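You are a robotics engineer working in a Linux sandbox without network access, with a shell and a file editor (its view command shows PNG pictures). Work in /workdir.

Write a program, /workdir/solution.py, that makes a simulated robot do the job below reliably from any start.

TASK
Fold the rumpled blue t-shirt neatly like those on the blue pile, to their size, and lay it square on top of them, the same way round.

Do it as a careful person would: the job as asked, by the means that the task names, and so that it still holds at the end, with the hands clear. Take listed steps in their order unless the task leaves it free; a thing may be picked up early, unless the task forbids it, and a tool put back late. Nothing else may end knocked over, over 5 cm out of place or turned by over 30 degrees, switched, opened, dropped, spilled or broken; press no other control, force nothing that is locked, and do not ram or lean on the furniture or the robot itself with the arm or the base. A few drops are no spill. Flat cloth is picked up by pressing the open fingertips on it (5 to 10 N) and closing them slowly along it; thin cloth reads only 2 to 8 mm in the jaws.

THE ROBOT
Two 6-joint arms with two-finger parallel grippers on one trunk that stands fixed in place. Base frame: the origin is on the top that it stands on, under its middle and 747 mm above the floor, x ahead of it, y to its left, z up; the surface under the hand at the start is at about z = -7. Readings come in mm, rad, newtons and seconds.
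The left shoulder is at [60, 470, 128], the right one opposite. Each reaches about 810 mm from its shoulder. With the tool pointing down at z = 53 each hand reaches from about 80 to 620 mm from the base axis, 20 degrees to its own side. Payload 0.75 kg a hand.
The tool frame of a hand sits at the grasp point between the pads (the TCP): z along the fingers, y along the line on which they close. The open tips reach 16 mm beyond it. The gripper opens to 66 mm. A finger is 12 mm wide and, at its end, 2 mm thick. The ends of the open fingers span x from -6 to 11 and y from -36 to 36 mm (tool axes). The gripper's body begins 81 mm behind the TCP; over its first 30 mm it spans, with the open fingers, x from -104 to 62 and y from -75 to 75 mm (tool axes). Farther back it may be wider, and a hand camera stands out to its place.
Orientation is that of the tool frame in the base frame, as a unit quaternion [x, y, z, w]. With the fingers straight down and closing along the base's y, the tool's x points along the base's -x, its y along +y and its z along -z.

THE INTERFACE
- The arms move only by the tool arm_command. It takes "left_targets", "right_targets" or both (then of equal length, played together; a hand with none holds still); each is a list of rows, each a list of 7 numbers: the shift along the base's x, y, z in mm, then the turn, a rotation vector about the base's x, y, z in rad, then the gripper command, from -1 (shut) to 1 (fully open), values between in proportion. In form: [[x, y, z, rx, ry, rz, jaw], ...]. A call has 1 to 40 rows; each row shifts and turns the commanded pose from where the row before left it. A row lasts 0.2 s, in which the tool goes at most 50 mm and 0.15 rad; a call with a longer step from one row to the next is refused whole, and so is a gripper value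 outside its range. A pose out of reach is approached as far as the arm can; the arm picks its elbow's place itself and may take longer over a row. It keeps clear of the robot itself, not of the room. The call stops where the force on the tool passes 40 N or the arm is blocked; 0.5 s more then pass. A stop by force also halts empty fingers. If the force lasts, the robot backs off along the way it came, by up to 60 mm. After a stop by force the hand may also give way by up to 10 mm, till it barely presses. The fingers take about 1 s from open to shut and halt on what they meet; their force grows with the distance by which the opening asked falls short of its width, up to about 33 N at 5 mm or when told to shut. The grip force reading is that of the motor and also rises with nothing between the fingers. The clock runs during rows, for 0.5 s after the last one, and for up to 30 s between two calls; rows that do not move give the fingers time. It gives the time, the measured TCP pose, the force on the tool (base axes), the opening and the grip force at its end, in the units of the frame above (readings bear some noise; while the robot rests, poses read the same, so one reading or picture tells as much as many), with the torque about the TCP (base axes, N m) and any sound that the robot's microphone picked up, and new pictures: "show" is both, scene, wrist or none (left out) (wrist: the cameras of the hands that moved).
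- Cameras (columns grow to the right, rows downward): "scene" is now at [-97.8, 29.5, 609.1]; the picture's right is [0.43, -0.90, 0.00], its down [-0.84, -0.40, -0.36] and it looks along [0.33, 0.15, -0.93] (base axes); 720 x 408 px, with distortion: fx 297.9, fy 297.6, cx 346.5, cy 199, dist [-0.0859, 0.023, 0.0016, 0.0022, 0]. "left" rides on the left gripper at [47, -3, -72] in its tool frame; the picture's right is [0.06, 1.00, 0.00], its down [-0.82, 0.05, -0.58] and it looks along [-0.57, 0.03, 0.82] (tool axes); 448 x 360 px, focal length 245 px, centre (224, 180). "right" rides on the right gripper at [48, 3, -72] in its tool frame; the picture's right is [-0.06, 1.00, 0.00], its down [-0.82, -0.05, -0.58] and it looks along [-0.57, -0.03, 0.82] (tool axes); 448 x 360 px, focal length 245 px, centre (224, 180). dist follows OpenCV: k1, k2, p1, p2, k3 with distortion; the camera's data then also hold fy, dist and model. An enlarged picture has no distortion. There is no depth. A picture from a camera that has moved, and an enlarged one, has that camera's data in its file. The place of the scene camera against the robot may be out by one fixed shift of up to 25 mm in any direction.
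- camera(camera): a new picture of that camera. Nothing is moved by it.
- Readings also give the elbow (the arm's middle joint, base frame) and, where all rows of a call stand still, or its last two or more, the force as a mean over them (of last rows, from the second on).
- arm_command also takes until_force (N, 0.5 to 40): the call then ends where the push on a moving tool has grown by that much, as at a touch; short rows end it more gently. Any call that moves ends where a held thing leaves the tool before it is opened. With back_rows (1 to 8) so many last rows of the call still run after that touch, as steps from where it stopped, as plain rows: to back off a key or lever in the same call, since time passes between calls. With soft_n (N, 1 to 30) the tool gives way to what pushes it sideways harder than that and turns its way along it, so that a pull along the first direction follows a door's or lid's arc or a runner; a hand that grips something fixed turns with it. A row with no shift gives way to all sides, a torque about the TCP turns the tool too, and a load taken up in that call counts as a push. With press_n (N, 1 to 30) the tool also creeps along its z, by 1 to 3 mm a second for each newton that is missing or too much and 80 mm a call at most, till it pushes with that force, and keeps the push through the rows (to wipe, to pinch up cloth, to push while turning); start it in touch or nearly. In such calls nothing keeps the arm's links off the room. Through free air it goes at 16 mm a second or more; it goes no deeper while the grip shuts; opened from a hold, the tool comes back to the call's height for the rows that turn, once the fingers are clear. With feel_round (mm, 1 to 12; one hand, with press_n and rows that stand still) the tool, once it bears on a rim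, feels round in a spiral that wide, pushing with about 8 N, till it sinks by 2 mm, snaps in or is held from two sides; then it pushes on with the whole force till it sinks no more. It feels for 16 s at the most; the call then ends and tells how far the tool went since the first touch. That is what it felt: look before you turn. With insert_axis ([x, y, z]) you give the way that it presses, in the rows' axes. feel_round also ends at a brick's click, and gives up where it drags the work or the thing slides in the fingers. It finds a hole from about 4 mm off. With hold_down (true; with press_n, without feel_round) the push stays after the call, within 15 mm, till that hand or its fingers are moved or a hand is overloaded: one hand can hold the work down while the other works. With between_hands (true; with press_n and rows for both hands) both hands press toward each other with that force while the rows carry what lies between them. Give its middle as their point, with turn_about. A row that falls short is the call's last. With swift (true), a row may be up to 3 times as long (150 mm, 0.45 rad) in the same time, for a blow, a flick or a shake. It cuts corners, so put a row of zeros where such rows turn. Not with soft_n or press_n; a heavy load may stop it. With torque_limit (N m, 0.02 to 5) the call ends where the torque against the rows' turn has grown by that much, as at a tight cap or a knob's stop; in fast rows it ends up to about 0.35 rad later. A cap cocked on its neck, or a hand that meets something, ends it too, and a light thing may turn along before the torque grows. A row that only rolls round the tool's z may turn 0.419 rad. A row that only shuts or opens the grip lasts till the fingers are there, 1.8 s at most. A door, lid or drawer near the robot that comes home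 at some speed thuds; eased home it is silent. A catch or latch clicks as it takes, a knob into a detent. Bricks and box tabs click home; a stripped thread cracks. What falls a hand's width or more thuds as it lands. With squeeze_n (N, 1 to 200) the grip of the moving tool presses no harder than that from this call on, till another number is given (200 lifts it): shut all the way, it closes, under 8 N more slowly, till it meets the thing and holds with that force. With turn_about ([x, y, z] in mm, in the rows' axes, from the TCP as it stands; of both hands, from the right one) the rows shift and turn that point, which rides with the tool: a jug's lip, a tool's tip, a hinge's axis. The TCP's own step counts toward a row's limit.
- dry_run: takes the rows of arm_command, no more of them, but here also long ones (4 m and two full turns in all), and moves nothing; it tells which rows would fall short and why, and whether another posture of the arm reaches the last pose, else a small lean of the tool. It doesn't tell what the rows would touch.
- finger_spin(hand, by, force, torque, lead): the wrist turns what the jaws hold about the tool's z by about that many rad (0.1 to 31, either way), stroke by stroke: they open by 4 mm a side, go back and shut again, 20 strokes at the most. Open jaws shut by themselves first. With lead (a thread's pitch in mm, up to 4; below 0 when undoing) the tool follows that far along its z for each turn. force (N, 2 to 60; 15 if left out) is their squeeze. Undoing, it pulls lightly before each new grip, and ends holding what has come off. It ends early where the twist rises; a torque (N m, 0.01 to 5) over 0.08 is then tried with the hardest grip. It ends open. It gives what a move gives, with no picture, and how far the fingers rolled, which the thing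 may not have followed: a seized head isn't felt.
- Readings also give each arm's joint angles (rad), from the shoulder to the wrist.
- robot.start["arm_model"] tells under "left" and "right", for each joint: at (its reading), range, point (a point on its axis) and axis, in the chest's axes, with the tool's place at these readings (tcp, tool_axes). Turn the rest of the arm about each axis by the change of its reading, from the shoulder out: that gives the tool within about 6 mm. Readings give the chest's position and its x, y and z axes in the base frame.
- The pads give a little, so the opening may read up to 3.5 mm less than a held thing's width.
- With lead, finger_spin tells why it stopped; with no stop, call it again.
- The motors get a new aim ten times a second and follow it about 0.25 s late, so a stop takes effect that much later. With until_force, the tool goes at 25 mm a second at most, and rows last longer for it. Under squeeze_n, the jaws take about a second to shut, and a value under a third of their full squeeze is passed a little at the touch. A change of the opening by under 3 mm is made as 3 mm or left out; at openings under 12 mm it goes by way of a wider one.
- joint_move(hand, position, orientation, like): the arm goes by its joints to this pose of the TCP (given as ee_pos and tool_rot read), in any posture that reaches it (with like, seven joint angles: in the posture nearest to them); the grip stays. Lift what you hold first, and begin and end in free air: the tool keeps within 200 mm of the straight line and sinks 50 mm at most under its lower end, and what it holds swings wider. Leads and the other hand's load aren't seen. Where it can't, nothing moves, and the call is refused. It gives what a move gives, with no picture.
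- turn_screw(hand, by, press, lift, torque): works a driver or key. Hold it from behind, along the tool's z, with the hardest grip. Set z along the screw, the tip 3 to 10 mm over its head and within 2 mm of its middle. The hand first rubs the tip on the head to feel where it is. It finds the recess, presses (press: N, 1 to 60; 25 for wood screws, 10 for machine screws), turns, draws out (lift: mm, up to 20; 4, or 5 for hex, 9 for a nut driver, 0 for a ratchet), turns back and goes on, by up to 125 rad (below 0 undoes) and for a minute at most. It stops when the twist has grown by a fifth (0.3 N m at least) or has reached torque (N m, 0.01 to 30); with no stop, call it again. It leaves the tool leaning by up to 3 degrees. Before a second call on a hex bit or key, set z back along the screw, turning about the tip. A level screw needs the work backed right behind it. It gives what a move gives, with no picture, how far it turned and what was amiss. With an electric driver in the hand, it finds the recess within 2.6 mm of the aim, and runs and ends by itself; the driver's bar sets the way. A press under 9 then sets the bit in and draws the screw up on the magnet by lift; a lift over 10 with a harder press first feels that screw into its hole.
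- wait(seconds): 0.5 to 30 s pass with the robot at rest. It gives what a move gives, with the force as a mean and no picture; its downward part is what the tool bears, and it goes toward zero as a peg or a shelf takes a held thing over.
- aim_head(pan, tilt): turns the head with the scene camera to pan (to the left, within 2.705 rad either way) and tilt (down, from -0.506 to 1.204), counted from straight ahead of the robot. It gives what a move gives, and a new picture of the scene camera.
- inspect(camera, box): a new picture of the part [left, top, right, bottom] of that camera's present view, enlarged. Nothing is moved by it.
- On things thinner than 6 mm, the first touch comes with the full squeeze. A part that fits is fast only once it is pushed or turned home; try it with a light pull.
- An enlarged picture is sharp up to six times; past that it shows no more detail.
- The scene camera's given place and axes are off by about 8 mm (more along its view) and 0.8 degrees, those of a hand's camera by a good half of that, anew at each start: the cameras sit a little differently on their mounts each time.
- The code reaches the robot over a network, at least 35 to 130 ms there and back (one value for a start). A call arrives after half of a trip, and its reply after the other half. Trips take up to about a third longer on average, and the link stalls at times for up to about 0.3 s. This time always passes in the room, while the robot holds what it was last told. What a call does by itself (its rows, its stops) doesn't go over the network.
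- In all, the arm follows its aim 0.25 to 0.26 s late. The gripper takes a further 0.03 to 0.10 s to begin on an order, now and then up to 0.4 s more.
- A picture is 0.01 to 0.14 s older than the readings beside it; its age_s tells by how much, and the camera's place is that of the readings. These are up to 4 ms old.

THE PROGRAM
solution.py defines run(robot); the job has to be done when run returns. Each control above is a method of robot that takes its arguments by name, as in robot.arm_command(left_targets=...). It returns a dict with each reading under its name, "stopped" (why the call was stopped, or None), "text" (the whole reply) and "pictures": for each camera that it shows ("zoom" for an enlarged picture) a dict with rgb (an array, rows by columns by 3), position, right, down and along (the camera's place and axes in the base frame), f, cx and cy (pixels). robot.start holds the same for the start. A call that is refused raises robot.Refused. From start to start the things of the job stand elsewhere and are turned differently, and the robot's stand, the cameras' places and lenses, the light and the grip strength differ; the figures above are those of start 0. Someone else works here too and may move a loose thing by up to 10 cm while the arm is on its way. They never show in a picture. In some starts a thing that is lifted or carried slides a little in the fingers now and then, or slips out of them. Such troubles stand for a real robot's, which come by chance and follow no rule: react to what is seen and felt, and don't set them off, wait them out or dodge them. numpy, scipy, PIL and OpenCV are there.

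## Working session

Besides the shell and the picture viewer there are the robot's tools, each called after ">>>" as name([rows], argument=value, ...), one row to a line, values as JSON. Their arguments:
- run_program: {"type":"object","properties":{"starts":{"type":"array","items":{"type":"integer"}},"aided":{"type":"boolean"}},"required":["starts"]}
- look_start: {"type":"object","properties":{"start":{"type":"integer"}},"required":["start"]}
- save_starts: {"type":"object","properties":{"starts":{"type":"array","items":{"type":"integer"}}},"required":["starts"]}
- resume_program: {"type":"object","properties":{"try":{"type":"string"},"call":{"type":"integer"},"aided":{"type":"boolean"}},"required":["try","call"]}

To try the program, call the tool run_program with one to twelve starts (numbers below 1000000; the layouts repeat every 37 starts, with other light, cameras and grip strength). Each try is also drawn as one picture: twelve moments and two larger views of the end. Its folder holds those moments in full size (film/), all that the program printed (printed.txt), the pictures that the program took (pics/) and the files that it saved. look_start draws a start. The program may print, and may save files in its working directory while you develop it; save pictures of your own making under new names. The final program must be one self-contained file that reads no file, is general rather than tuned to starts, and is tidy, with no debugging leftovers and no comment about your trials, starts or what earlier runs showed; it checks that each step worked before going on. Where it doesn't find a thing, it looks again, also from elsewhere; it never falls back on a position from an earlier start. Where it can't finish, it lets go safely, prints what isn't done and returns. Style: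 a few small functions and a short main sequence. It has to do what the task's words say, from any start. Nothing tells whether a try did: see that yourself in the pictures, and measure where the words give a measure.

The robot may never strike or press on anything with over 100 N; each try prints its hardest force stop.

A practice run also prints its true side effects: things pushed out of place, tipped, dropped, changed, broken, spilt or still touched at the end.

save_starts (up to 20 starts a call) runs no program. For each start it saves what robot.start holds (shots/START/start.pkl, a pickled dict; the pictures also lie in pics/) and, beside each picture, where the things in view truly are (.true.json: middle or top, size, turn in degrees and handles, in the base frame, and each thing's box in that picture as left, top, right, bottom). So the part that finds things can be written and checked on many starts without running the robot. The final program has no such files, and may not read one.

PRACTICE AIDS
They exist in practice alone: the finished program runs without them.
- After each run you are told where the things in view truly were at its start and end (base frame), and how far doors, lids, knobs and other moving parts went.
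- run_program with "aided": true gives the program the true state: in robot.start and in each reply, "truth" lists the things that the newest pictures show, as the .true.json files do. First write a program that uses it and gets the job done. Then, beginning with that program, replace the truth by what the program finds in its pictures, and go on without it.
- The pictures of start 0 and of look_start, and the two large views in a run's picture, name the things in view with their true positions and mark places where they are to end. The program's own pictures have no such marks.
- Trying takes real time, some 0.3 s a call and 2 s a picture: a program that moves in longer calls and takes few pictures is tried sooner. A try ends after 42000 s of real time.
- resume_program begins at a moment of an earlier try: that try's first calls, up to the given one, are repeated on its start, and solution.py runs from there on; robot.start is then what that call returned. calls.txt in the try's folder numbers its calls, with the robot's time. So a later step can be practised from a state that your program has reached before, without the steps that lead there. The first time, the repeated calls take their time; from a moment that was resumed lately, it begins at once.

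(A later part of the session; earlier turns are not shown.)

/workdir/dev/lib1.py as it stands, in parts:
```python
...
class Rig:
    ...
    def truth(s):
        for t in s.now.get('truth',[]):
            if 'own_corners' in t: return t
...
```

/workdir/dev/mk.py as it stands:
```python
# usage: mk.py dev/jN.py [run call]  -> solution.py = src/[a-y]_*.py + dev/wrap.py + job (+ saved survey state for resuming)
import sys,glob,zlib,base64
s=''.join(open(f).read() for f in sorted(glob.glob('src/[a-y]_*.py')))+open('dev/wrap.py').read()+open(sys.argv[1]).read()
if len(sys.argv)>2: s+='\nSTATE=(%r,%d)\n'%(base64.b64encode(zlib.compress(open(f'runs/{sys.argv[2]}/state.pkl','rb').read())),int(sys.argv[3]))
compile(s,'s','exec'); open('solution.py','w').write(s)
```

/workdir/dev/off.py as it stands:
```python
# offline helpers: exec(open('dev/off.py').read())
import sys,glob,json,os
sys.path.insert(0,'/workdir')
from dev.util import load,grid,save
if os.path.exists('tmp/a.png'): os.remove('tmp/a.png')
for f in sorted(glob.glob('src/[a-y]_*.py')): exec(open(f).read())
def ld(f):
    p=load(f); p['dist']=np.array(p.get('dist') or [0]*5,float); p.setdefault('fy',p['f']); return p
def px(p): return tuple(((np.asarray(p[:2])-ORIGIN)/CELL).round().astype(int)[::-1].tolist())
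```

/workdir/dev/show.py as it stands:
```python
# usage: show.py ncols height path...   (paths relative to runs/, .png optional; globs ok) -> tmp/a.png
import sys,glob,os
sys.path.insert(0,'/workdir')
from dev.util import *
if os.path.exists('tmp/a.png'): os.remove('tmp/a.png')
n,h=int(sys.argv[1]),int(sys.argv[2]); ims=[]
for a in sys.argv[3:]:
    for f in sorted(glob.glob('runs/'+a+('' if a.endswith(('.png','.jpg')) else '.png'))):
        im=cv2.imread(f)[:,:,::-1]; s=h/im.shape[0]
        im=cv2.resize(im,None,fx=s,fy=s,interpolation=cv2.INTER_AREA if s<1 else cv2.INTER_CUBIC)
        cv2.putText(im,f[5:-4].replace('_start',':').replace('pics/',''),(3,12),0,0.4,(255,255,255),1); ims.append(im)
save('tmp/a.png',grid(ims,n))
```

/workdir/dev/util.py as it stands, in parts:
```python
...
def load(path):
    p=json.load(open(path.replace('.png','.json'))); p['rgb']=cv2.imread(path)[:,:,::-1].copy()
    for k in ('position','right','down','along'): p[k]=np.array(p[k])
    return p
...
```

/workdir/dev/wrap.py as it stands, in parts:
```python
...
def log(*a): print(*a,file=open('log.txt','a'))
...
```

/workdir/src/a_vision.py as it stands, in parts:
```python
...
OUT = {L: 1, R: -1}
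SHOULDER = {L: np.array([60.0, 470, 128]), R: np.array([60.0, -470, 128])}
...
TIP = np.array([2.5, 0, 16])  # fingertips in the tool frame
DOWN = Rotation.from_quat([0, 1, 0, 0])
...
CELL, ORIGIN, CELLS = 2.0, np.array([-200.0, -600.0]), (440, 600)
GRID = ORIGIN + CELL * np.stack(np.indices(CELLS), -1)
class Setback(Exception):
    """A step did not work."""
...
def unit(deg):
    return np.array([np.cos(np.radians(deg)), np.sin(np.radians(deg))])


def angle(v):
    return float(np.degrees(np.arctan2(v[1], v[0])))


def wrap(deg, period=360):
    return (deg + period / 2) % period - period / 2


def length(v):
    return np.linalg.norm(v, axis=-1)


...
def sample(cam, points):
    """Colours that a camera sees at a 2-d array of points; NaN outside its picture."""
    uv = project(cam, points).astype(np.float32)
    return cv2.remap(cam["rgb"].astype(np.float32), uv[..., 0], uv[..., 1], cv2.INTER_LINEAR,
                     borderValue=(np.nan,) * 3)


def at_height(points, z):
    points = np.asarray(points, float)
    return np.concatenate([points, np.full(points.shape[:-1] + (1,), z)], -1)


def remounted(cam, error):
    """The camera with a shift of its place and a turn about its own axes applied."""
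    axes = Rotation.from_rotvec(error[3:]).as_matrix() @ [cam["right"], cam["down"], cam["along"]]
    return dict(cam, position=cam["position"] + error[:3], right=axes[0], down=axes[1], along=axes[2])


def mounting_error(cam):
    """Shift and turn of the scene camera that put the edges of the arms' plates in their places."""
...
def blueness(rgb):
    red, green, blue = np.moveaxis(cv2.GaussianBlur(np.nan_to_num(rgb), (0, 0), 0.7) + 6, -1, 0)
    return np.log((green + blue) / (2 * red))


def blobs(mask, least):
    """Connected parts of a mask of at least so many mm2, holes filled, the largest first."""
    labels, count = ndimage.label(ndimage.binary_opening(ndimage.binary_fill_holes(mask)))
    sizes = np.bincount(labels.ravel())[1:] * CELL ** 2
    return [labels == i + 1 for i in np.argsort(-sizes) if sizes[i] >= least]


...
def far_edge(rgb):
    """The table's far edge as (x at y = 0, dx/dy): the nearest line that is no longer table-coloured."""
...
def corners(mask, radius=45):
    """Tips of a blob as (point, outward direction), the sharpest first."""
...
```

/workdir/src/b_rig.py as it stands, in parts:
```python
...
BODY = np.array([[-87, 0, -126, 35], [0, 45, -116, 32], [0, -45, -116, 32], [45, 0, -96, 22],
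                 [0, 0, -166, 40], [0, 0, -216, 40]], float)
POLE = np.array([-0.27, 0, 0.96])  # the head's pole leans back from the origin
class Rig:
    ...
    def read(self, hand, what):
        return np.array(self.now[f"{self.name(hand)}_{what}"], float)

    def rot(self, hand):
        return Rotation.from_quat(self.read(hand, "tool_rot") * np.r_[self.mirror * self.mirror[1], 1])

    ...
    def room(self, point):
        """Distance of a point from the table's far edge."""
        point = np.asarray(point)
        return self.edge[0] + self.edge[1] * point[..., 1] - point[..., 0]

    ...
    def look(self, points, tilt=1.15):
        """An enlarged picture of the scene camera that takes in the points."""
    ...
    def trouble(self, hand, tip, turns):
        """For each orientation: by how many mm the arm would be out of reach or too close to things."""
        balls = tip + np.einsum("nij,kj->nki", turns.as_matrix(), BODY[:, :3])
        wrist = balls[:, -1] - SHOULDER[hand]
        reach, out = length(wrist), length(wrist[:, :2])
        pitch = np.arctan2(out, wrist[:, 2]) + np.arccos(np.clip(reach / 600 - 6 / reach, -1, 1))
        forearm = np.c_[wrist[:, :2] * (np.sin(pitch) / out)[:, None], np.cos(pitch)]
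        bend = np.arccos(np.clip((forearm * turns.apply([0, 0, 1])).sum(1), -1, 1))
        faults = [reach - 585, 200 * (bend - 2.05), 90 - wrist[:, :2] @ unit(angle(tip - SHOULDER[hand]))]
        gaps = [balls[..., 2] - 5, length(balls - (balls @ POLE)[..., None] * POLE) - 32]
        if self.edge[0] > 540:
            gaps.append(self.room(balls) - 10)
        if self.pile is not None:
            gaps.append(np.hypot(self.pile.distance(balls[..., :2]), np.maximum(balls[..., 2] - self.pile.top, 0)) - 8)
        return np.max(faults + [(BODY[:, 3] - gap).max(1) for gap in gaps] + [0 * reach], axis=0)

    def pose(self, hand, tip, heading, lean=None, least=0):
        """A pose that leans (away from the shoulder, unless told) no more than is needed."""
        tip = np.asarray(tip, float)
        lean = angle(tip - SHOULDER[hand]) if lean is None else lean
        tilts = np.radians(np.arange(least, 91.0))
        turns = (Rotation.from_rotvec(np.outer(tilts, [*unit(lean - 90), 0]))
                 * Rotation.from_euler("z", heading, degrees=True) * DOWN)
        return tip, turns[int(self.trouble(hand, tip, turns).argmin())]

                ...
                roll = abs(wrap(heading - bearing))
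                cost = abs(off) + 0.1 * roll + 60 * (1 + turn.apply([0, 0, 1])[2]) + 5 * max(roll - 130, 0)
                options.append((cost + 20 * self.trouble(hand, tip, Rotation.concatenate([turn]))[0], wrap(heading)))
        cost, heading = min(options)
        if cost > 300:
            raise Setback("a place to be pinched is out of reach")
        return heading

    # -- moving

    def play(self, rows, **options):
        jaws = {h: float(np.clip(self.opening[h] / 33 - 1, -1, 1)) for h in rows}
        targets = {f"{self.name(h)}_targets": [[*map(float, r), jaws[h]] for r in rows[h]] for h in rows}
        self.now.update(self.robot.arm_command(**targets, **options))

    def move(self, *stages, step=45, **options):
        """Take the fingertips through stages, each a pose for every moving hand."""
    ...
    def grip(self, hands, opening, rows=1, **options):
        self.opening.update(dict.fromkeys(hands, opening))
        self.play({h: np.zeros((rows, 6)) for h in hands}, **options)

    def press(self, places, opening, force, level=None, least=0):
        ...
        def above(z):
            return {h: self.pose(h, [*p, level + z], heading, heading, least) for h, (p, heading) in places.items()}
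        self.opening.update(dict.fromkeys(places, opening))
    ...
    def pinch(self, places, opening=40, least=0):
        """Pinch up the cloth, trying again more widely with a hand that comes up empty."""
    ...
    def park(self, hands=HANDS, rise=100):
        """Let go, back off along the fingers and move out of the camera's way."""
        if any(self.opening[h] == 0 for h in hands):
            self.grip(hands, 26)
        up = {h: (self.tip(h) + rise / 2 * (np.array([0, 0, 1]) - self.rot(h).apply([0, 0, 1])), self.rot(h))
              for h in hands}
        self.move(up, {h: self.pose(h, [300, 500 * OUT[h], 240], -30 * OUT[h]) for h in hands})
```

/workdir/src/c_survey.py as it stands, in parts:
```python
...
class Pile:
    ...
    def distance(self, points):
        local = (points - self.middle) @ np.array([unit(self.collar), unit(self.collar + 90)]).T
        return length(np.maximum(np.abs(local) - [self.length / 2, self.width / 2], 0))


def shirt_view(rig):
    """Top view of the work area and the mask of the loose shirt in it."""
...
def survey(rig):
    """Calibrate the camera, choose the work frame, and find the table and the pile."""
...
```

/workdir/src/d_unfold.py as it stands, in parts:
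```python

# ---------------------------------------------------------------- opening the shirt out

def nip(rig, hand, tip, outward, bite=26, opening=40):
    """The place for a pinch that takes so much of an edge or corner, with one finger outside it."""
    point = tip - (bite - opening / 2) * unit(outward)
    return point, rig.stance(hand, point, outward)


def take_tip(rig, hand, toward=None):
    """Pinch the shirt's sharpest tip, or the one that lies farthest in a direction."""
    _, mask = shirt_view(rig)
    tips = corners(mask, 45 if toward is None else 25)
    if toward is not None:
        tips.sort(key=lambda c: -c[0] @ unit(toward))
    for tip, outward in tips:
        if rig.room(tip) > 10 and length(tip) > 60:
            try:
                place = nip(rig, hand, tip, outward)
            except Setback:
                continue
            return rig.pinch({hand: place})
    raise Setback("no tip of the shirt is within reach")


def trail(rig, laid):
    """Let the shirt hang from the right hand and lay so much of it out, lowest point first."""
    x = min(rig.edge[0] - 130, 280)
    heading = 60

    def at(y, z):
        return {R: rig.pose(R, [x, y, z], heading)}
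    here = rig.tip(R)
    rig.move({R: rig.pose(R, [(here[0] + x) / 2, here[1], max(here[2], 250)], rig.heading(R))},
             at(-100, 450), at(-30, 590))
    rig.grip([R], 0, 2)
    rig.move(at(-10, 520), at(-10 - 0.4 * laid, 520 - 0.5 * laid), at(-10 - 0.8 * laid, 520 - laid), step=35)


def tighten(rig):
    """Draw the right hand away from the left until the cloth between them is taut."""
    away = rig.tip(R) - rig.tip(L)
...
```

View /workdir/tmp/a.png

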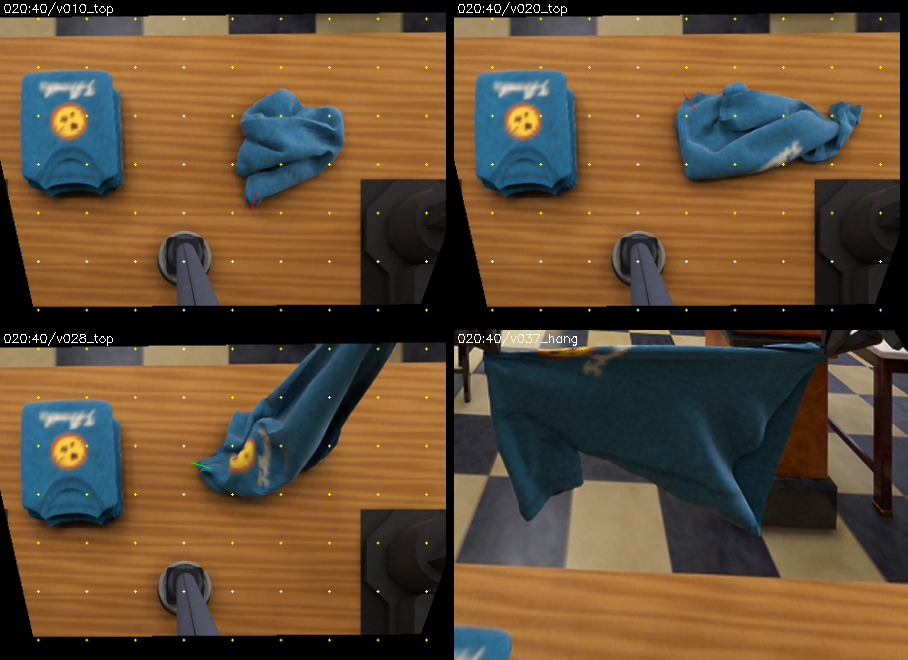

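View /workdir/start0/pics/000_scene.png

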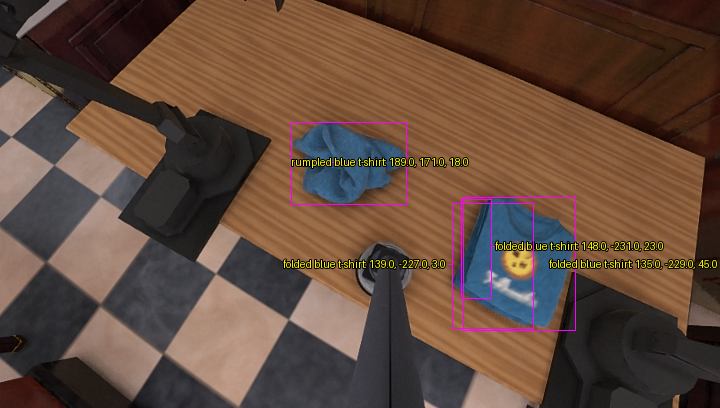

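```bash
cd /workdir && nproc && which gcc cc g++ clang; for r in 013 014 015 016 017; do echo == $r; cut -c1-210 runs/${r}_start0/log.txt | grep -i -E "pinch|shut|lift" | head -12; done; ls runs/016_start0 runs/017_start0 runs/017_start0/pics; cat dev/e14.py
```

```text
2
== 013
lift MISS 406  chest axes: [[1.0, 0.0, 0.0], [0.0, 1.0, 0.0], [0.0, 0.0, 1.0]] head pan, tilt: [-0.002, 1.148] stopped in row 4 (right hand): the held thing left the tool; the commanded pose is now the measured
== 014
LIFT e25 real 69 t 61.0  | l [145, 158, 21] t13 F[0, -3, -7] g3.7 | r [145, -49, 14] t12 F[-1, 0, -6] g4.1 [[134,202,15],[122,-84,-2],[408,-205,5],[433,285,5],[349,44,-1]] 0.72 33
LIFT e20 real 125 t 73.1  | l [148, 118, 19] t13 F[-1, -1, -8] g2.2 | r [147, -79, 22] t13 F[0, -2, -7] g0.0 [[116,206,-6],[113,-93,-6],[398,-200,5],[417,286,4],[336,48,-1]] 0.73 26
LIFT e23 real 185 t 85.3  | l [196, 188, 22] t13 F[0, -1, -7] g0.0 | r [198, -24, 15] t12 F[0, -1, -7] g0.0 [[112,206,-6],[111,-92,-6],[396,-200,5],[416,289,4],[335,49,-1]] 0.74 16
LIFT e27 real 264 t 97.6 stopped in row 3 (left hand): the held thing left the tool; the comman | l [254, 186, 20] t13 F[1, -2, 2] g0.0 | r [256, -24, 11] t13 F[1, 2, 2] g0.0 [[111,206,-6],[113,-93,-6],[396,-19
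LIFT e22 real 305 t 109.3  | l [306, 175, 22] t13 F[1, -1, -7] g0.0 | r [306, -67, 17] t13 F[-1, -2, -8] g0.0 [[111,206,-6],[113,-93,-6],[397,-196,7],[400,296,4],[330,50,-1]] 0.73 16
LIFT e24 real 356 t 121.6  | l [397, 138, 17] t14 F[0, -1, -6] g0.7 | r [396, -50, 15] t13 F[-2, -1, -6] g0.0 [[111,206,-6],[113,-93,-6],[397,-196,7],[400,296,4],[331,50,-1]] 0.73 16
LIFT e28 real 374 t 129.2  | l [441, 152, 15] t14 F[-1, -1, -6] g0.0 | r [441, -52, 10] t13 F[0, -1, -7] g0.0 [[111,206,-6],[113,-93,-6],[398,-196,7],[400,296,4],[331,50,-1]] 0.73 16
LIFT e20 real 389 t 137.7  | l [226, 124, 23] t13 F[0, 0, -6] g0.0 | r [225, -86, 19] t13 F[-1, 0, -7] g0.0 [[111,206,-6],[113,-93,-6],[398,-196,7],[400,296,4],[331,50,-1]] 0.73 16
== 015
LIFT e23 real 82 t 61.2  | l [144, 153, 55] t2 F[-1, -10, -7] g4.4 | r [145, -45, 50] t2 F[0, 8, -6] g3.3 [[124,182,36],[142,-73,36],[402,-202,5],[425,286,5],[342,46,-1]] 0.68 70
LIFT e27 real 170 t 75.2  | l [224, 180, 51] t3 F[1, -1, -6] g1.9 | r [228, -68, 47] t3 F[1, 0, -6] g3.3 [[137,181,4],[151,-76,-6],[391,-200,5],[396,289,4],[313,46,-1]] 0.62 64
LIFT MISS 54 hardest at 57 N stopped in row 3 (right hand): the force on the tool passed its limit at 52 N (the readings are from after the stop) (hand on the other arm); the commanded pose is now the measured 
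LIFT MISS 61 hardest at 57 N stopped in row 3 (right hand): the force on the tool passed its limit at 40 N (the readings are from after the stop) (hand on the other arm); the commanded pose is now the measured 
LIFT e38 real 206 t 99.2  | l [434, 165, 37] t5 F[0, 28, -13] g0.0 | r [441, -65, 51] t2 F[1, -30, 2] g0.0 [[140,178,5],[151,-76,-6],[391,-200,5],[392,289,4],[314,45,-1]] 0.62 32
LIFT e20 real 293 t 113.4  | l [197, 126, 53] t3 F[0, 19, -7] g4.4 | r [198, -28, 54] t3 F[-1, -22, -5] g3.3 [[97,180,4],[129,-77,-6],[328,-191,6],[297,293,2],[249,49,15]] 0.53 70
LIFT e25 real 370 t 122.2  | l [296, 184, 51] t3 F[1, -3, -6] g4.4 | r [295, -82, 48] t3 F[-1, 3, -5] g5.5 [[97,180,4],[128,-76,-6],[303,-169,1],[293,270,2],[253,50,40]] 0.49 70
== 016
lift e32 real 81 t 92.7  | l [430, 312, 393] t18 F[-9, 4, -13] g1.5 | r [431, -69, 371] t40 F[9, 10, 8] g3.0 [[440,-50,159],[455,-62,282],[470,284,260],[413,220,53],[433,322,293]] 0.20 401
== 017
runs/016_start0:
calls.txt
film
film.png
log.txt
pics
printed.txt
solution.py

runs/017_start0:
calls.txt
film
film.png
log.txt
pics
printed.txt
solution.py

runs/017_start0/pics:
062_scene.json
062_scene.png
065_zoom.json
065_zoom.png
068_zoom.json
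068_zoom.png
071_scene.json
071_scene.png
074_scene.json
074_scene.png
075_zoom.json
075_zoom.png
def run(robot):
    g=Rig(robot)
    g.move({h:pose(h,[300,SG[h]*520,240],0) for h in HANDS},'park')
    T=[]
    for pan in (0.8,-0.8,0):
        cam=g.head(pan,1.15); T.append(g.now['truth'])
    zoom(robot,cam,[[-90,-400,0],[-90,400,0],[500,0,0]])
    json.dump(T,open('truth.json','w'))which: no gcc in (/usr/local/sbin:/usr/local/bin:/usr/sbin:/usr/bin:/sbin:/bin)
which: no cc in (/usr/local/sbin:/usr/local/bin:/usr/sbin:/usr/bin:/sbin:/bin)
which: no g++ in (/usr/local/sbin:/usr/local/bin:/usr/sbin:/usr/bin:/sbin:/bin)
which: no clang in (/usr/local/sbin:/usr/local/bin:/usr/sbin:/usr/bin:/sbin:/bin)
```

```bash
cd /workdir && cut -c1-200 runs/016_start0/log.txt | head -8; python3 dev/show.py 2 300 '017_start0/pics/*zoom'
```

```text
above e10 real 11 t 80.7  | l [290, 257, 40] t0 F[1, 1, 5] g40.3 | r [192, -85, 41] t0 F[2, 3, 4] g40.0 [[26,-76,13],[203,-80,-6],[425,186,1],[-15,260,-3],[186,290,-6]] 0.79 29
down e3 real 16 t 81.7  | l [286, 259, 2] t0 F[1, 0, 4] g40.3 | r [186, -80, 2] t0 F[2, 2, 4] g40.0 [[26,-76,13],[203,-80,-6],[425,186,1],[-15,260,-3],[186,290,-6]] 0.79 29
grip real 27 t 83.4  | l [286, 258, -7] t1 F[-2, 4, 17] g40.7 | r [186, -77, -6] t1 F[1, -2, 15] g40.0 [[26,-76,13],[204,-78,-7],[425,186,1],[-15,260,-3],[187,289,-6]] 0.78 29
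grip real 62 t 89.0  | l [284, 256, -6] t1 F[-3, -1, 25] g1.9 | r [189, -78, -6] t1 F[4, 1, 16] g3.3 [[24,-78,6],[191,-78,-7],[423,193,0],[-26,260,-2],[206,289,-6]] 0.79 29
lift e32 real 81 t 92.7  | l [430, 312, 393] t18 F[-9, 4, -13] g1.5 | r [431, -69, 371] t40 F[9, 10, 8] g3.0 [[440,-50,159],[455,-62,282],[470,284,260],[413,220,53],[433,322,293]] 0.20 401
head real 87 t 94.1  [[432,-49,160],[451,-61,282],[463,284,259],[410,221,54],[434,322,293]] 0.18 402
lay e27 real 115 t 99.1  | l [83, 311, 10] t1 F[0, 1, 6] g1.5 | r [76, -83, 30] t3 F[2, 2, 4] g3.0 [[279,-81,-6],[161,-78,15],[220,246,19],[383,174,2],[183,315,-6]] 0.72 44
head real 125 t 100.6  [[279,-81,-6],[160,-78,14],[219,246,21],[383,174,2],[182,315,-6]] 0.71 44
```

View /workdir/tmp/a.png

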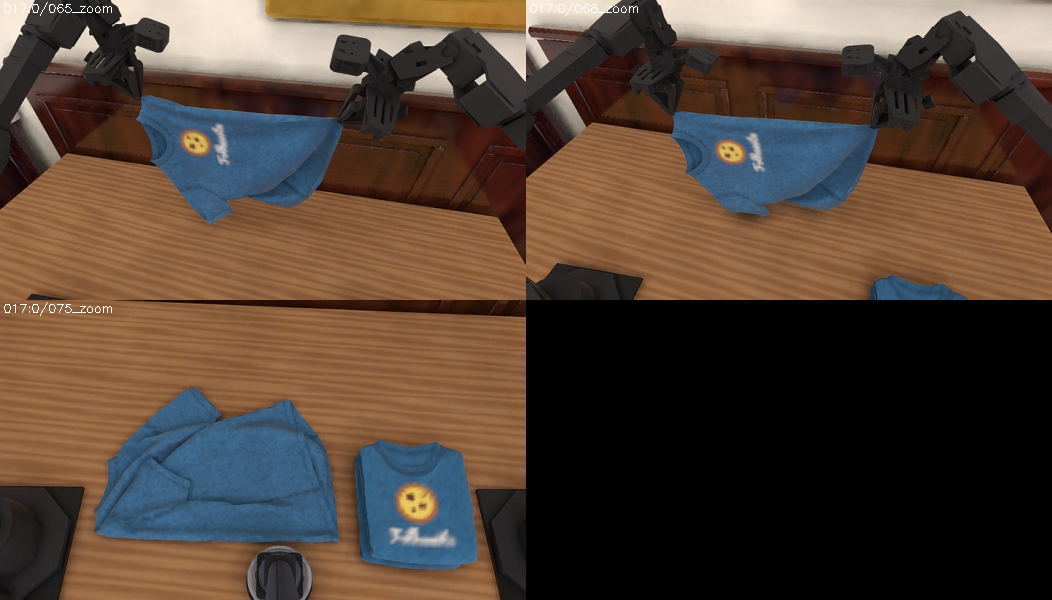

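```bash
cd /workdir && ls shots | tr '\n' ' ' && python3 - <<'E'
import pickle,glob,json,numpy as np
s=pickle.load(open(sorted(glob.glob('shots/*/start.pkl'))[0],'rb'))
m=s['arm_model']['right']
print(m)
f=sorted(glob.glob('shots/1/pics/*.true.json'));print(f); print(open(f[-1]).read()[:1500])
E
```

```text
0 1 10 11 12 13 14 15 16 17 18 19 2 20 21 22 23 24 25 26 27 28 29 3 30 31 32 33 34 35 36 4 5 6 7 8 9 {'at': [0.00209, -0.06807, 0.0, 1.73206, -0.00192, 1.48981, -0.00367], 'range': [[-3.05433, 3.05433], [-1.81514, 1.22173], [0.0, 0.0], [0.03491, 3.10669], [-3.05433, 3.05433], [-1.8326, 2.19911], [-3.05433, 3.05433]], 'point': [[60.0, -470.0, -48.0], [60.0, -470.0, 0.0], [60.0, -470.0, 0.0], [99.0, -469.9, 303.4], [298.2, -469.5, 284.8], [397.7, -469.3, 275.5], [396.4, -469.5, 170.7]], 'axis': [[0.0, 0.0, 1.0], [-0.0021, 1.0, 0.0], [0.0, 0.0, 0.0], [-0.0021, 1.0, 0.0], [0.9957, 0.0021, -0.0931], [-0.0023, 1.0, -0.0018], [-0.0122, -0.0019, -0.9999]], 'slides': [False, False, False, False, False, False, False], 'tcp': [395.4, -469.7, 75.7], 'tool_axes': [[-0.9999, -0.0051, 0.0114], [-0.0051, 1.0, -0.0018], [-0.0114, -0.0019, -0.9999]]}
['shots/1/pics/000_left.true.json', 'shots/1/pics/000_right.true.json', 'shots/1/pics/000_scene.true.json']
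{"time_s": 0.0, "things": [{"name": "rumpled blue t-shirt", "centre": [290.0, -128.0, 23.0], "corners": [[219.0, -13.0, 5.0], [227.0, -224.0, 5.0], [387.0, -193.0, 3.0], [371.0, -70.0, 29.0]], "top_z": 70.0, "own_corners": [[274.0, -117.0, -2.0], [291.0, -181.0, -1.0], [302.0, -222.0, 3.0], [246.0, -39.0, -2.0]], "lies_open": 0.24, "neck": [258.0, -239.0, -1.0], "box": [309, 115, 433, 204]}, {"name": "folded blue t-shirt", "centre": [255.0, 279.0, 49.0], "size": [189.0, 229.0, 21.0], "yaw": 90.0, "tilt": 0, "foot_top_z": [39.0, 60.0], "box": [99, 149, 201, 271]}, {"name": "folded blue t-shirt", "centre": [242.0, 280.0, 28.0], "size": [189.0, 229.0, 21.0], "yaw": 92.0, "tilt": 0, "foot_top_z": [16.0, 40.0], "box": [106, 159, 206, 277]}, {"name": "folded blue t-shirt", "centre": [251.0, 277.0, 7.0], "size": [189.0, 229.0, 21.0], "yaw": 89.0, "tilt": 0, "foot_top_z": [-5.0, 20.0], "box": [135, 161, 211, 276]}]}
```

```bash
cd /workdir && python3 - <<'E'
exec(open('dev/off.py').read())
import pickle
out={}
for n in range(37):
    th=[]
    for f in glob.glob(f'shots/{n}/pics/*.true.json'): th+=json.load(open(f))['things']
    E=None
    for r in glob.glob('runs/01[89]_*'):
        if int(r.split('start')[1])%37==n:
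            T=json.load(open(r+'/truth.json'))
            for t in T: th+=t
            fs=sorted(glob.glob(r+'/pics/*scene.png')); cam=ld(fs[-1]); cam=remounted(cam,mounting_error(cam))
            E=far_edge(sample(cam,at_height(GRID,-4)))
    p=[t for t in th if t['name'].startswith('folded')]; h=[t for t in th if t['name'].startswith('rump')]
    p=max(p,key=lambda t:t['centre'][2]) if p else None
    print(n,p and (p['centre'][:2],p['yaw']),h and h[0]['centre'][:2],E and np.round(E,2).tolist())
    out[n]=(p and (p['centre'],p['yaw']),h and h[0]['centre'],E)
pickle.dump(out,open('dev/layouts.pkl','wb'))
E
cat > dev/j2.py <<'E'
def job(rig):
    rig.park(rise=0)
    def dry(hand,tip,heading,tilt,lean):
        turn=Rotation.from_rotvec(np.radians(tilt)*np.array([*unit(lean-90),0]))*Rotation.from_euler('z',heading,degrees=True)*DOWN
        p=np.array(tip,float)-turn.apply(TIP)-rig.read(hand,'ee_pos')
        rows=[[*(p+[0,0,200]),*(turn*rig.rot(hand).inv()).as_rotvec(),0.2],[0,0,-200,0,0,0,0.2]]
        r=rig.robot.dry_run(**{hand+'_targets':[list(map(float,x)) for x in rows]})
        log(hand,tip,heading,tilt,r['text'][:260].replace('\n',' '))
    for y in (-320,-345,-370,-390):
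        for t in (0,25): dry(R,(65,y,5),90,t,-90)
    for x in (220,195,170,150):
        for t in (0,25): dry(R,(x,-470,5),90,t,180)
    for x in (80,60,45): dry(L,(x,10,5),-90,0,0)
    for y in (120,90,70): dry(L,(0,y,5),-90,0,0)
E
python3 dev/mk.py dev/j2.py
```

```text
0 ([135.0, -229.0], -93.0) [189.0, 171.0] [636.0, 0.05]
1 ([255.0, 279.0], 90.0) [290.0, -128.0] [484.0, -0.01]
2 ([184.0, 232.0], 87.0) [200.0, -207.0] [400.0, 0.04]
3 ([240.0, 218.0], 91.0) [228.0, -202.0] [468.0, -0.02]
4 ([84.0, -241.0], -94.0) [179.0, 192.0] [592.0, 0.08]
5 ([203.0, 244.0], 94.0) [262.0, -199.0] [440.0, -0.07]
6 ([137.0, 192.0], 92.0) [147.0, -170.0] [368.0, -0.04]
7 ([121.0, -224.0], -96.0) [182.0, 146.0] None
8 ([176.0, 163.0], 96.0) [295.0, -241.0] [420.0, -0.1]
9 ([160.0, -225.0], -94.0) [225.0, 192.0] None
10 ([198.0, 261.0], 90.0) [165.0, -198.0] None
11 ([205.0, 158.0], 92.0) [253.0, -268.0] [432.0, -0.03]
12 ([155.0, 195.0], 84.0) [153.0, -241.0] [360.0, 0.12]
13 ([172.0, 247.0], 93.0) [238.0, -104.0] None
14 ([257.0, 242.0], 84.0) [255.0, -147.0] None
15 ([163.0, 267.0], 97.0) [161.0, 225.0] [424.0, -0.12]
16 ([175.0, 239.0], 91.0) [224.0, -90.0] None
17 ([209.0, 201.0], 95.0) [283.0, -221.0] None
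18 None [36.0, -176.0] [252.0, -0.11]
19 ([49.0, 183.0], 93.0) [58.0, -216.0] [332.0, -0.06]
20 ([168.0, 249.0], 91.0) [240.0, -166.0] None
21 ([237.0, 298.0], 93.0) [279.0, -72.0] [480.0, -0.05]
22 ([202.0, 172.0], 90.0) [235.0, -209.0] None
23 ([114.0, 224.0], 96.0) [126.0, -220.0] [368.0, -0.1]
24 ([123.0, -234.0], -88.0) [70.0, -185.0] [608.0, -0.02]
25 ([216.0, 209.0], 89.0) [224.0, -83.0] [440.0, 0.01]
26 ([188.0, 191.0], 91.0) [246.0, -270.0] [416.0, -0.01]
27 ([124.0, -239.0], -91.0) [101.0, 208.0] [612.0, 0.01]
28 ([199.0, 168.0], 93.0) [199.0, -179.0] [432.0, -0.06]
29 ([241.0, 240.0], 90.0) [206.0, -161.0] None
30 ([188.0, 239.0], 89.0) [211.0, -172.0] None
31 ([229.0, 207.0], 84.0) [147.0, -218.0] [432.0, 0.1]
32 ([122.0, 195.0], 95.0) [201.0, -236.0] [364.0, -0.09]
33 ([216.0, 239.0], 94.0) [286.0, -161.0] None
34 ([233.0, 211.0], 85.0) [179.0, -214.0] [440.0, 0.09]
35 ([107.0, 232.0], 96.0) [107.0, -203.0] [364.0, -0.1]
36 ([210.0, 226.0], 89.0) [262.0, -180.0] None
```

>>> run_program(starts=[40], aided=true)

```text
start 40: the program ran to its end; ended at 5 s after 23 calls; force stops 0; side effects: none; picture: runs/021_start40/film.png
truly, at the start (base frame, mm): rumpled blue t-shirt middle [228.0, -202.0, 24.0], its own corners (two of the hem, then the upper outer ends) [[209.0, -200.0, 0.0], [257.0, -247.0, 0.0], [288.0, -276.0, 4.0], [145.0, -148.0, 0.0]], the middle of its top edge [259.0, -313.0, 0.0], 24% lying open; folded blue t-shirt middle [240.0, 218.0, 51.0], turned 91.0 degrees; folded blue t-shirt middle [227.0, 218.0, 29.0], turned 92.0 degrees; folded blue t-shirt middle [235.0, 215.0, 9.0], turned 89.0 degrees
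truly, at the end (base frame, mm): rumpled blue t-shirt middle [228.0, -202.0, 24.0], its own corners (two of the hem, then the upper outer ends) [[209.0, -200.0, 0.0], [257.0, -247.0, 0.0], [288.0, -276.0, 4.0], [145.0, -148.0, 0.0]], the middle of its top edge [259.0, -313.0, 0.0], 24% lying open; folded blue t-shirt middle [240.0, 218.0, 51.0], turned 91.0 degrees; folded blue t-shirt middle [227.0, 218.0, 29.0], turned 92.0 degrees; folded blue t-shirt middle [235.0, 215.0, 9.0], turned 89.0 degrees
```

```bash
cd /workdir && cut -c1-260 runs/021_start40/log.txt
```

```text
park.move #1 t1.8 r1  |l [303,501,240] h-30 t0 F[8,0,4] g40.0 |r [301,-498,240] h30 t1 F[5,0,4] g40.0  T[[209,-200,0],[257,-247,0],[288,-276,4],[145,-148,0],[259,-313,0]]
right (65, -320, 5) 90 0 every row is in reach
right (65, -320, 5) 90 25 every row is in reach
right (65, -345, 5) 90 0 right hand would fall short: row 2 (row 2: the arm would meet the robot's body; short by 54.0 mm and 0.0 rad; no clear posture reaches the last pose from here; it does with the tool turned by [-0.262, 0.0, 0.0] rad about the base axes)
right (65, -345, 5) 90 25 every row is in reach
right (65, -370, 5) 90 0 right hand would fall short: row 2 (row 2: the arm would meet the robot's body; short by 84.0 mm and 0.0 rad; no clear posture reaches the last pose from here)
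right (65, -370, 5) 90 25 right hand would fall short: row 2 (row 2: the arm would meet the robot's body; short by 86.0 mm and 0.0 rad; no clear posture reaches the last pose from here)
right (65, -390, 5) 90 0 right hand would fall short: row 2 (row 2: the arm would meet the robot's body; short by 84.0 mm and 0.0 rad; no clear posture reaches the last pose from here)
right (65, -390, 5) 90 25 right hand would fall short: row 2 (row 2: the arm would meet the robot's body; short by 86.0 mm and 0.0 rad; no clear posture reaches the last pose from here)
right (220, -470, 5) 90 0 right hand would fall short: row 2 (row 2: the arm would meet the robot's body; short by 19.0 mm and 0.0 rad; no clear posture reaches the last pose from here; it does with the tool turned by [-0.262, 0.0, 0.0] rad about the base axes
right (220, -470, 5) 90 25 every row is in reach
right (195, -470, 5) 90 0 right hand would fall short: row 2 (row 2: the arm would meet the robot's body; short by 75.0 mm and 0.0 rad; no clear posture reaches the last pose from here)
right (195, -470, 5) 90 25 every row is in reach
right (170, -470, 5) 90 0 right hand would fall short: row 2 (row 2: the arm would meet the robot's body; short by 81.0 mm and 0.0 rad; no clear posture reaches the last pose from here)
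right (170, -470, 5) 90 25 right hand would fall short: row 2 (row 2: the arm would meet the robot's body; short by 73.0 mm and 0.0 rad; no clear posture reaches the last pose from here)
right (150, -470, 5) 90 0 right hand would fall short: row 2 (row 2: the arm would meet the robot's body; short by 91.0 mm and 0.0 rad; no clear posture reaches the last pose from here)
right (150, -470, 5) 90 25 right hand would fall short: row 2 (row 2: the arm would meet the robot's body; short by 89.0 mm and 0.0 rad; no clear posture reaches the last pose from here)
left (80, 10, 5) -90 0 left hand would fall short: row 2 (row 2: the arm would meet the robot's body; short by 49.0 mm and 0.0 rad; no clear posture reaches the last pose from here)
left (60, 10, 5) -90 0 left hand would fall short: row 2 (row 2: the arm would meet the robot's body; short by 109.0 mm and 0.0 rad; no clear posture reaches the last pose from here)
left (45, 10, 5) -90 0 left hand would fall short: row 2 (row 2: the arm would meet the robot's body; short by 159.0 mm and 0.0 rad; no clear posture reaches the last pose from here)
left (0, 120, 5) -90 0 left hand would fall short: row 2 (row 2: the arm would meet the robot's body; short by 86.0 mm and 0.0 rad; no clear posture reaches the last pose from here; it does with the tool turned by [-0.192, -0.192, 0.0] rad about the base axes)
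left (0, 90, 5) -90 0 left hand would fall short: row 2 (row 2: the arm would meet the robot's body; short by 112.0 mm and 0.0 rad; no clear posture reaches the last pose from here; it does with the tool turned by [0.0, 0.524, 0.0] rad about the base axes)
left (0, 70, 5) -90 0 left hand would fall short: row 2 (row 2: the arm would meet the robot's body; short by 100.0 mm and 0.0 rad; no clear posture reaches the last pose from here; it does with the tool turned by [0.0, 0.524, 0.0] rad about the base axes)
```

```bash
cd /workdir
cat > dev/j2.py <<'E'
def job(rig):
    rig.park(rise=0)
    rng=np.random.default_rng(0); out=[]
    def dry(hand,tip,heading,tilt,lean,via):
        turn=Rotation.from_rotvec(np.radians(tilt)*np.array([*unit(lean-90),0]))*Rotation.from_euler('z',heading,degrees=True)*DOWN
        p=np.array(tip,float)-turn.apply(TIP)-rig.read(hand,'ee_pos')
        rows=[[*(p+via),*(turn*rig.rot(hand).inv()).as_rotvec(),0.2],[*(-via),0,0,0,0.2]]
        r=rig.robot.dry_run(**{hand+'_targets':[list(map(float,x)) for x in rows]})
        out.append((hand,np.array(tip),heading,tilt,lean,turn.as_quat(),r['text']))
    for i in range(260):
        b=rng.uniform(-70,110); r=rng.uniform(70,170); z=rng.choice([0,0,0,62,62,150,260,370])
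        tip=np.r_[r*unit(b)-[0.2*z,0],z]
        dry(L,tip,rng.uniform(-200,20),rng.choice([0,0,15,30]),b+180+rng.uniform(-70,70),np.r_[100*unit(b),40])
    for i in range(200):
        b=rng.uniform(-10,130); r=rng.uniform(90,200); z=rng.choice([0,0,0,62,150,260,370])
        tip=np.r_[r*unit(b)+[60,-470],z]
        dry(R,tip,b+rng.uniform(-100,100),rng.choice([0,0,15,30]),rng.uniform(0,360),np.r_[100*unit(b),40 if z<300 else -40])
    _pk.dump(out,open('dry.pkl','wb'))
E
python3 dev/mk.py dev/j2.py
```

```text
(no output)
```

>>> run_program(starts=[40])

```text
start 40: the program ran to its end; ended at 63 s after 461 calls; force stops 0; side effects: none; picture: runs/022_start40/film.png
truly, at the start (base frame, mm): rumpled blue t-shirt middle [228.0, -202.0, 24.0], its own corners (two of the hem, then the upper outer ends) [[209.0, -200.0, 0.0], [257.0, -247.0, 0.0], [288.0, -276.0, 4.0], [145.0, -148.0, 0.0]], the middle of its top edge [259.0, -313.0, 0.0], 24% lying open; folded blue t-shirt middle [240.0, 218.0, 51.0], turned 91.0 degrees; folded blue t-shirt middle [227.0, 218.0, 29.0], turned 92.0 degrees; folded blue t-shirt middle [235.0, 215.0, 9.0], turned 89.0 degrees
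truly, at the end (base frame, mm): rumpled blue t-shirt middle [228.0, -202.0, 24.0], its own corners (two of the hem, then the upper outer ends) [[209.0, -200.0, 0.0], [257.0, -247.0, 0.0], [288.0, -276.0, 4.0], [145.0, -148.0, 0.0]], the middle of its top edge [259.0, -313.0, 0.0], 24% lying open; folded blue t-shirt middle [240.0, 218.0, 51.0], turned 91.0 degrees; folded blue t-shirt middle [227.0, 218.0, 29.0], turned 92.0 degrees; folded blue t-shirt middle [235.0, 215.0, 9.0], turned 89.0 degrees
```

```bash
cd /workdir && python3 - <<'E'
exec(open('dev/off.py').read())
import pickle,re,collections
D=pickle.load(open('runs/022_start40/dry.pkl','rb'))
print(collections.Counter((d[0],tuple(re.findall(r'row (\d): ([^;]*);',d[-1]))) for d in D))
E
```

```text
Counter({('left', ()): 153, ('right', ()): 118, ('right', (('2', "the arm would meet the robot's body"),)): 68, ('left', (('1', 'joint 5 at its end (1 is at the shoulder)'),)): 56, ('left', (('1', 'the arm is stretched'),)): 35, ('left', (('2', "the arm would meet the robot's body"),)): 14, ('right', (('2', 'joint 5 at its end (1 is at the shoulder)'),)): 8, ('right', (('2', 'joint 1 at its end (1 is at the shoulder)'),)): 2, ('right', (('1', 'joint 5 at its end (1 is at the shoulder)'),)): 2, ('left', (('1', 'joint 2 at its end (1 is at the shoulder)'),)): 1, ('left', (('1', 'joint 2, 5 at its end (1 is at the shoulder)'),)): 1, ('right', (('1', 'joint 6 at its end (1 is at the shoulder)'),)): 1, ('right', (('1', "the arm would meet the robot's body"),)): 1})
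```

```bash
cd /workdir && python3 - <<'E'
exec(open('dev/off.py').read())
import pickle,re,collections
D=pickle.load(open('runs/022_start40/dry.pkl','rb'))
rows=[]
for h,tip,hd,t,lean,q,tx in D:
    k=re.findall(r'row (\d): ([^;]*);',tx); 
    if k and 'body' not in k[0][1]: continue
    turn=Rotation.from_quat(q); balls=tip+turn.apply(BODY[:,:3])
    if h==L: gap=length(balls-(balls@POLE)[:,None]*POLE)-BODY[:,3]
    else: gap=np.hypot(length(balls[:,:2]-[60,-470]),np.maximum(balls[:,2]-128,0))-BODY[:,3]
    rows.append((h,round(gap.min()),int(gap.argmin()),bool(k),tip.round().astype(int).tolist(),round(hd),int(t),round(lean)))
for h in HANDS:
    rs=sorted(r for r in rows if r[0]==h)
    print(' '.join(f"{r[1]}{'abcdef'[r[2]]}{'X' if r[3] else ''}" for r in rs[:150 if h==R else 60]))
for r in sorted(rows):
    if r[3] and (r[0]==L or r[1]>95): print(r)
print([ (d[1].round().astype(int).tolist(),int(d[3])) for d in D if 'joint 5' in d[-1]][:40])
E
```

```text
-8aX 14bX 16aX 20a 20aX 21c 22a 23aX 27aX 29bX 29dX 30a 30a 33a 33cX 34a 34a 35a 36a 36b 36c 36c 37a 37a 38cX 38cX 38cX 40a 40b 43b 43c 43c 44a 46c 47a 47c 49a 49c 49d 53a 55b 55cX 55dX 56a 56c 56c 57b 57c 58a 59a 59a 60a 61a 61c 64c 64d 65c 66a 67c 69a
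-16eX -10cX -10eX 6dX 12cX 15bX 17cX 19bX 22cX 27bX 27dX 30cX 32cX 33bX 33bX 37dX 38cX 38dX 40cX 41cX 42bX 44bX 45dX 45dX 46dX 47bX 47cX 47cX 48dX 49bX 50bX 50cX 54dX 55cX 55cX 56cX 61bX 62bX 63dX 65bX 65cX 66fX 69cX 70cX 70dX 70dX 74bX 74dX 74dX 75bX 75dX 76fX 77bX 77d 78cX 79d 80dX 81cX 81dX 82d 83dX 84bX 85cX 86bX 86d 88fX 89d 91cX 91d 92bX 93bX 95bX 98bX 99b 99d 99d 100cX 100d 101c 102c 102d 104b 107b 107b 107d 108c 108c 113d 114b 117b 117b 117cX 118b 118d 119d 121b 121d 122b 122c 123c 123c 124b 125b 125c 126b 126b 128c 130d 132d 132d 133d 134c 136c 138c 139b 139c 144c 146c 149b 151c 154b 155c 158b 159d 163d 163d 165c 167d 168b 171d 172d 175d 178d 185d 187d 189d 193d 197d 205d 211d 212d 216b 218d 218d 219d 220c 221c 221c 223d 226c
('left', -8, 0, True, [-12, 78, 62], -136, 0, 256)
('left', 14, 1, True, [-19, 82, 62], -185, 0, 326)
('left', 16, 0, True, [-40, 71, 260], -112, 15, 261)
('left', 20, 0, True, [73, 28, 0], -136, 0, 205)
('left', 23, 0, True, [48, 116, 0], -115, 0, 218)
('left', 27, 0, True, [-29, 103, 0], -55, 0, 316)
('left', 29, 1, True, [8, 77, 0], -164, 0, 247)
('left', 29, 3, True, [62, 38, 0], 14, 0, 153)
('left', 33, 2, True, [56, 35, 62], -76, 0, 274)
('left', 38, 2, True, [38, 68, 0], -86, 0, 230)
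('left', 38, 2, True, [57, -11, 62], -66, 0, 114)
('left', 38, 2, True, [65, 1, 62], -106, 0, 170)
('left', 55, 2, True, [89, 56, 0], -68, 0, 146)
('left', 55, 3, True, [67, 52, 0], -11, 0, 214)
('right', 98, 1, True, [58, -360, 0], 170, 30, 277)
('right', 100, 2, True, [42, -348, 0], 36, 30, 322)
('right', 117, 2, True, [149, -391, 62], -54, 30, 226)
[([-84, 130, 370], 15), ([118, -3, 260], 30), ([-10, 88, 370], 0), ([85, -29, 150], 30), ([10, -78, 370], 30), ([16, 4, 370], 0), ([15, 26, 370], 30), ([60, -16, 260], 30), ([99, 11, 260], 15), ([10, -70, 370], 30), ([12, -67, 370], 0), ([83, 17, 370], 0), ([55, -69, 150], 30), ([12, -17, 370], 15), ([125, -34, 62], 30), ([-47, 126, 370], 0), ([40, -89, 370], 0), ([62, -91, 370], 0), ([54, -40, 62], 15), ([77, -130, 62], 30), ([21, 76, 370], 30), ([80, -54, 370], 0), ([-23, -133, 370], 15), ([-8, 47, 370], 15), ([33, 11, 370], 0), ([-16, 108, 370], 0), ([6, -124, 260], 0), ([72, -117, 62], 30), ([15, -97, 370], 0), ([-14, 143, 370], 0), ([66, -46, 260], 15), ([133, -63, 0], 30), ([36, -71, 370], 0), ([58, -8, 62], 30), ([112, -7, 260], 0), ([41, -71, 260], 30), ([60, -71, 260], 0), ([61, -67, 370], 30), ([58, -48, 370], 15), ([15, 116, 370], 0)]
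```

```bash
cd /workdir && python3 - <<'E'
import re
s=open('src/b_rig.py').read()
s=s.replace("""        gaps = [balls[..., 2] - 5, length(balls - (balls @ POLE)[..., None] * POLE) - 32]
""","""        turret = np.maximum(balls - SHOULDER[hand], [-np.inf, -np.inf, 0])
        gaps = [balls[..., 2] - 5, length(balls - (balls @ POLE)[..., None] * POLE) - 50, length(turret) - 100]
""")
s=s.replace("200 * (bend - 2.05), 90 - wrist[:, :2] @ unit(angle(tip - SHOULDER[hand]))]","200 * (bend - 2.05), 110 - wrist[:, :2] @ unit(angle(tip - SHOULDER[hand]))]")
a=s.index("    def pose("); b=s.index("    # -- moving")
s=s[:a]+'''    def pose(self, hand, tip, heading, leans=None, least=0):
        """A pose that leans no more than is needed, toward one of the given directions or any."""
        tip = np.asarray(tip, float)
        if leans is None:
            leans = angle(tip - SHOULDER[hand]) + np.arange(0, 360, 30)
        tilts, leans = (a.ravel() for a in np.meshgrid(np.arange(least, 91.0, 2), leans))
        turns = (Rotation.from_rotvec(np.radians(tilts)[:, None] * at_height(unit(leans - 90).T, 0))
                 * Rotation.from_euler("z", heading, degrees=True) * DOWN)
        return tip, turns[int((tilts + 20 * self.trouble(hand, tip, turns)).argmin())]

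    def stance(self, hand, point, headings):
        """The heading nearest to one of the given ones in which a hand can pinch at a point."""
        bearing = angle(point - SHOULDER[hand][:2])
        options = []
        for off in range(-90, 90, 10):
            for heading in np.add(headings, off):
                tip, turn = self.pose(hand, [*point, self.table], heading, [heading, heading + 180])
                roll = abs(wrap(heading - bearing))
                cost = abs(off) + 0.1 * roll + 60 * (1 + turn.apply([0, 0, 1])[2]) + 5 * max(roll - 130, 0)
                options.append((cost + 20 * self.trouble(hand, tip, Rotation.concatenate([turn]))[0], wrap(heading)))
        cost, heading = min(options)
        if cost > 300:
            raise Setback("a place to be pinched is out of reach")
        return heading

'''+s[b:]
s=s.replace("""            return {h: self.pose(h, [*p, level + z], heading, heading, least) for h, (p, heading) in places.items()}""",
"""            return {h: self.pose(h, [*p, level + z], a, [a] if least else [a, a + 180], least)
                    for h, (p, a) in places.items()}""")
open('src/b_rig.py','w').write(s)
open('src/d_unfold.py','w').write('''

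# ---------------------------------------------------------------- opening the shirt out

def take_tip(rig, hand, toward=None):
    """Pinch the shirt's sharpest tip, or the one that lies farthest in a direction."""
    _, mask = shirt_view(rig)
    tips = corners(mask, 45 if toward is None else 25)
    if toward is not None:
        tips.sort(key=lambda c: -c[0] @ unit(toward))
    for tip, outward in tips:
        point = tip - 18 * unit(outward)
        try:
            heading = rig.stance(hand, point, [outward, outward + 180])
        except Setback:
            continue
        if rig.room(point) > 20:
            return rig.pinch({hand: (point, heading)})
    raise Setback("no tip of the shirt is within reach")


def trail(rig, laid):
    """Let the shirt hang from the right hand and lay so much of it out, lowest point first."""
    x = np.clip(rig.edge[0] - 140, 170, 260)
    y = min(rig.pile.middle[1] - 200, 20)

    def at(back, z):
        return {R: rig.pose(R, [x, y - back, z], 70)}
    here = rig.tip(R)
    rig.move({R: rig.pose(R, [(here[0] + x) / 2, here[1], max(here[2], 250)], rig.heading(R))}, at(80, 450), at(0, 570))
    rig.grip([R], 0, 4)
    rig.move(at(20, 520), at(20 + 0.45 * laid, 520 - 0.5 * laid), at(20 + 0.85 * laid, 520 - laid), step=30)


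def tighten(rig):
    """Draw the right hand away from the left until the cloth between them is taut."""
    away = rig.tip(R) - rig.tip(L)
    away /= length(away)
    rig.move({R: (rig.tip(R) + 20 * away, rig.rot(R))})
    rig.move({R: (rig.tip(R) + 190 * away, rig.rot(R))}, step=10, until_force=6)
    return length(rig.tip(R) - rig.tip(L)) - 6


def hanging_view(rig):
    """The shirt as it hangs between the hands: rows run down from their line, columns from left to right."""
    start, along = rig.tip(L), rig.tip(R) - rig.tip(L)
    depth, run = np.mgrid[-40:440:CELL, -60:600:CELL]
    points = start + run[..., None] * along / length(along) - depth[..., None] * [0, 0, 1]
    view = sample(rig.look(points[::20, ::20], tilt=0.8), points)
    mask = blobs(blueness(view) > rig.blue, 4000)[0]
    return view, mask, np.c_[run[mask], depth[mask]]


def spread(rig):
    """Lift the two held points side by side and draw them apart."""
    rig.move({h: rig.pose(h, np.maximum(rig.tip(h), [150, -600, 170]), -90 * OUT[h]) for h in HANDS},
             {L: rig.pose(L, [340, 110, 400], -90), R: rig.pose(R, [340, -240, 400], 90)})
    return tighten(rig)


def lay(rig, span, end, depth):
    """Lay the hanging shirt out, moving away from the robot, till the left hand is at the end point."""
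    def at(z):
        left = np.array([max(end[0] + 10 - z, 70), end[1], z])
        x = max(left[0], 60 + np.sqrt(max(140 ** 2 - max(end[1] - span + 470, 0) ** 2, 0)))
        right = [x, end[1] - np.sqrt(span ** 2 - (x - left[0]) ** 2), z]
        return {L: rig.pose(L, left, -90), R: rig.pose(R, right, 90)}
    rig.move(at(depth + 40), step=35)
    rig.move(at(depth + 30))
    rig.move(*[at(z) for z in np.linspace(depth, 10, 6)], step=30)
''')
E
cat > dev/j1.py <<'E'
def job(rig):
    survey(rig)
    take_tip(rig,R)
    trail(rig,280)
    take_tip(rig,L,90)
    span=spread(rig); v,m,pts=hanging_view(rig)
    depth=min(pts[:,1].max(),360)
    for y in range(220,-30,-10):
        if rig.pile.distance(np.c_[400-pts[:,1],y-pts[:,0]]).min()>25: break
    log('span',span,'depth',depth,'y',y)
    lay(rig,span,(400,y),depth)
    rig.park([R]); shirt_view(rig)
E
python3 dev/mk.py dev/j1.py
```

```text
(no output)
```

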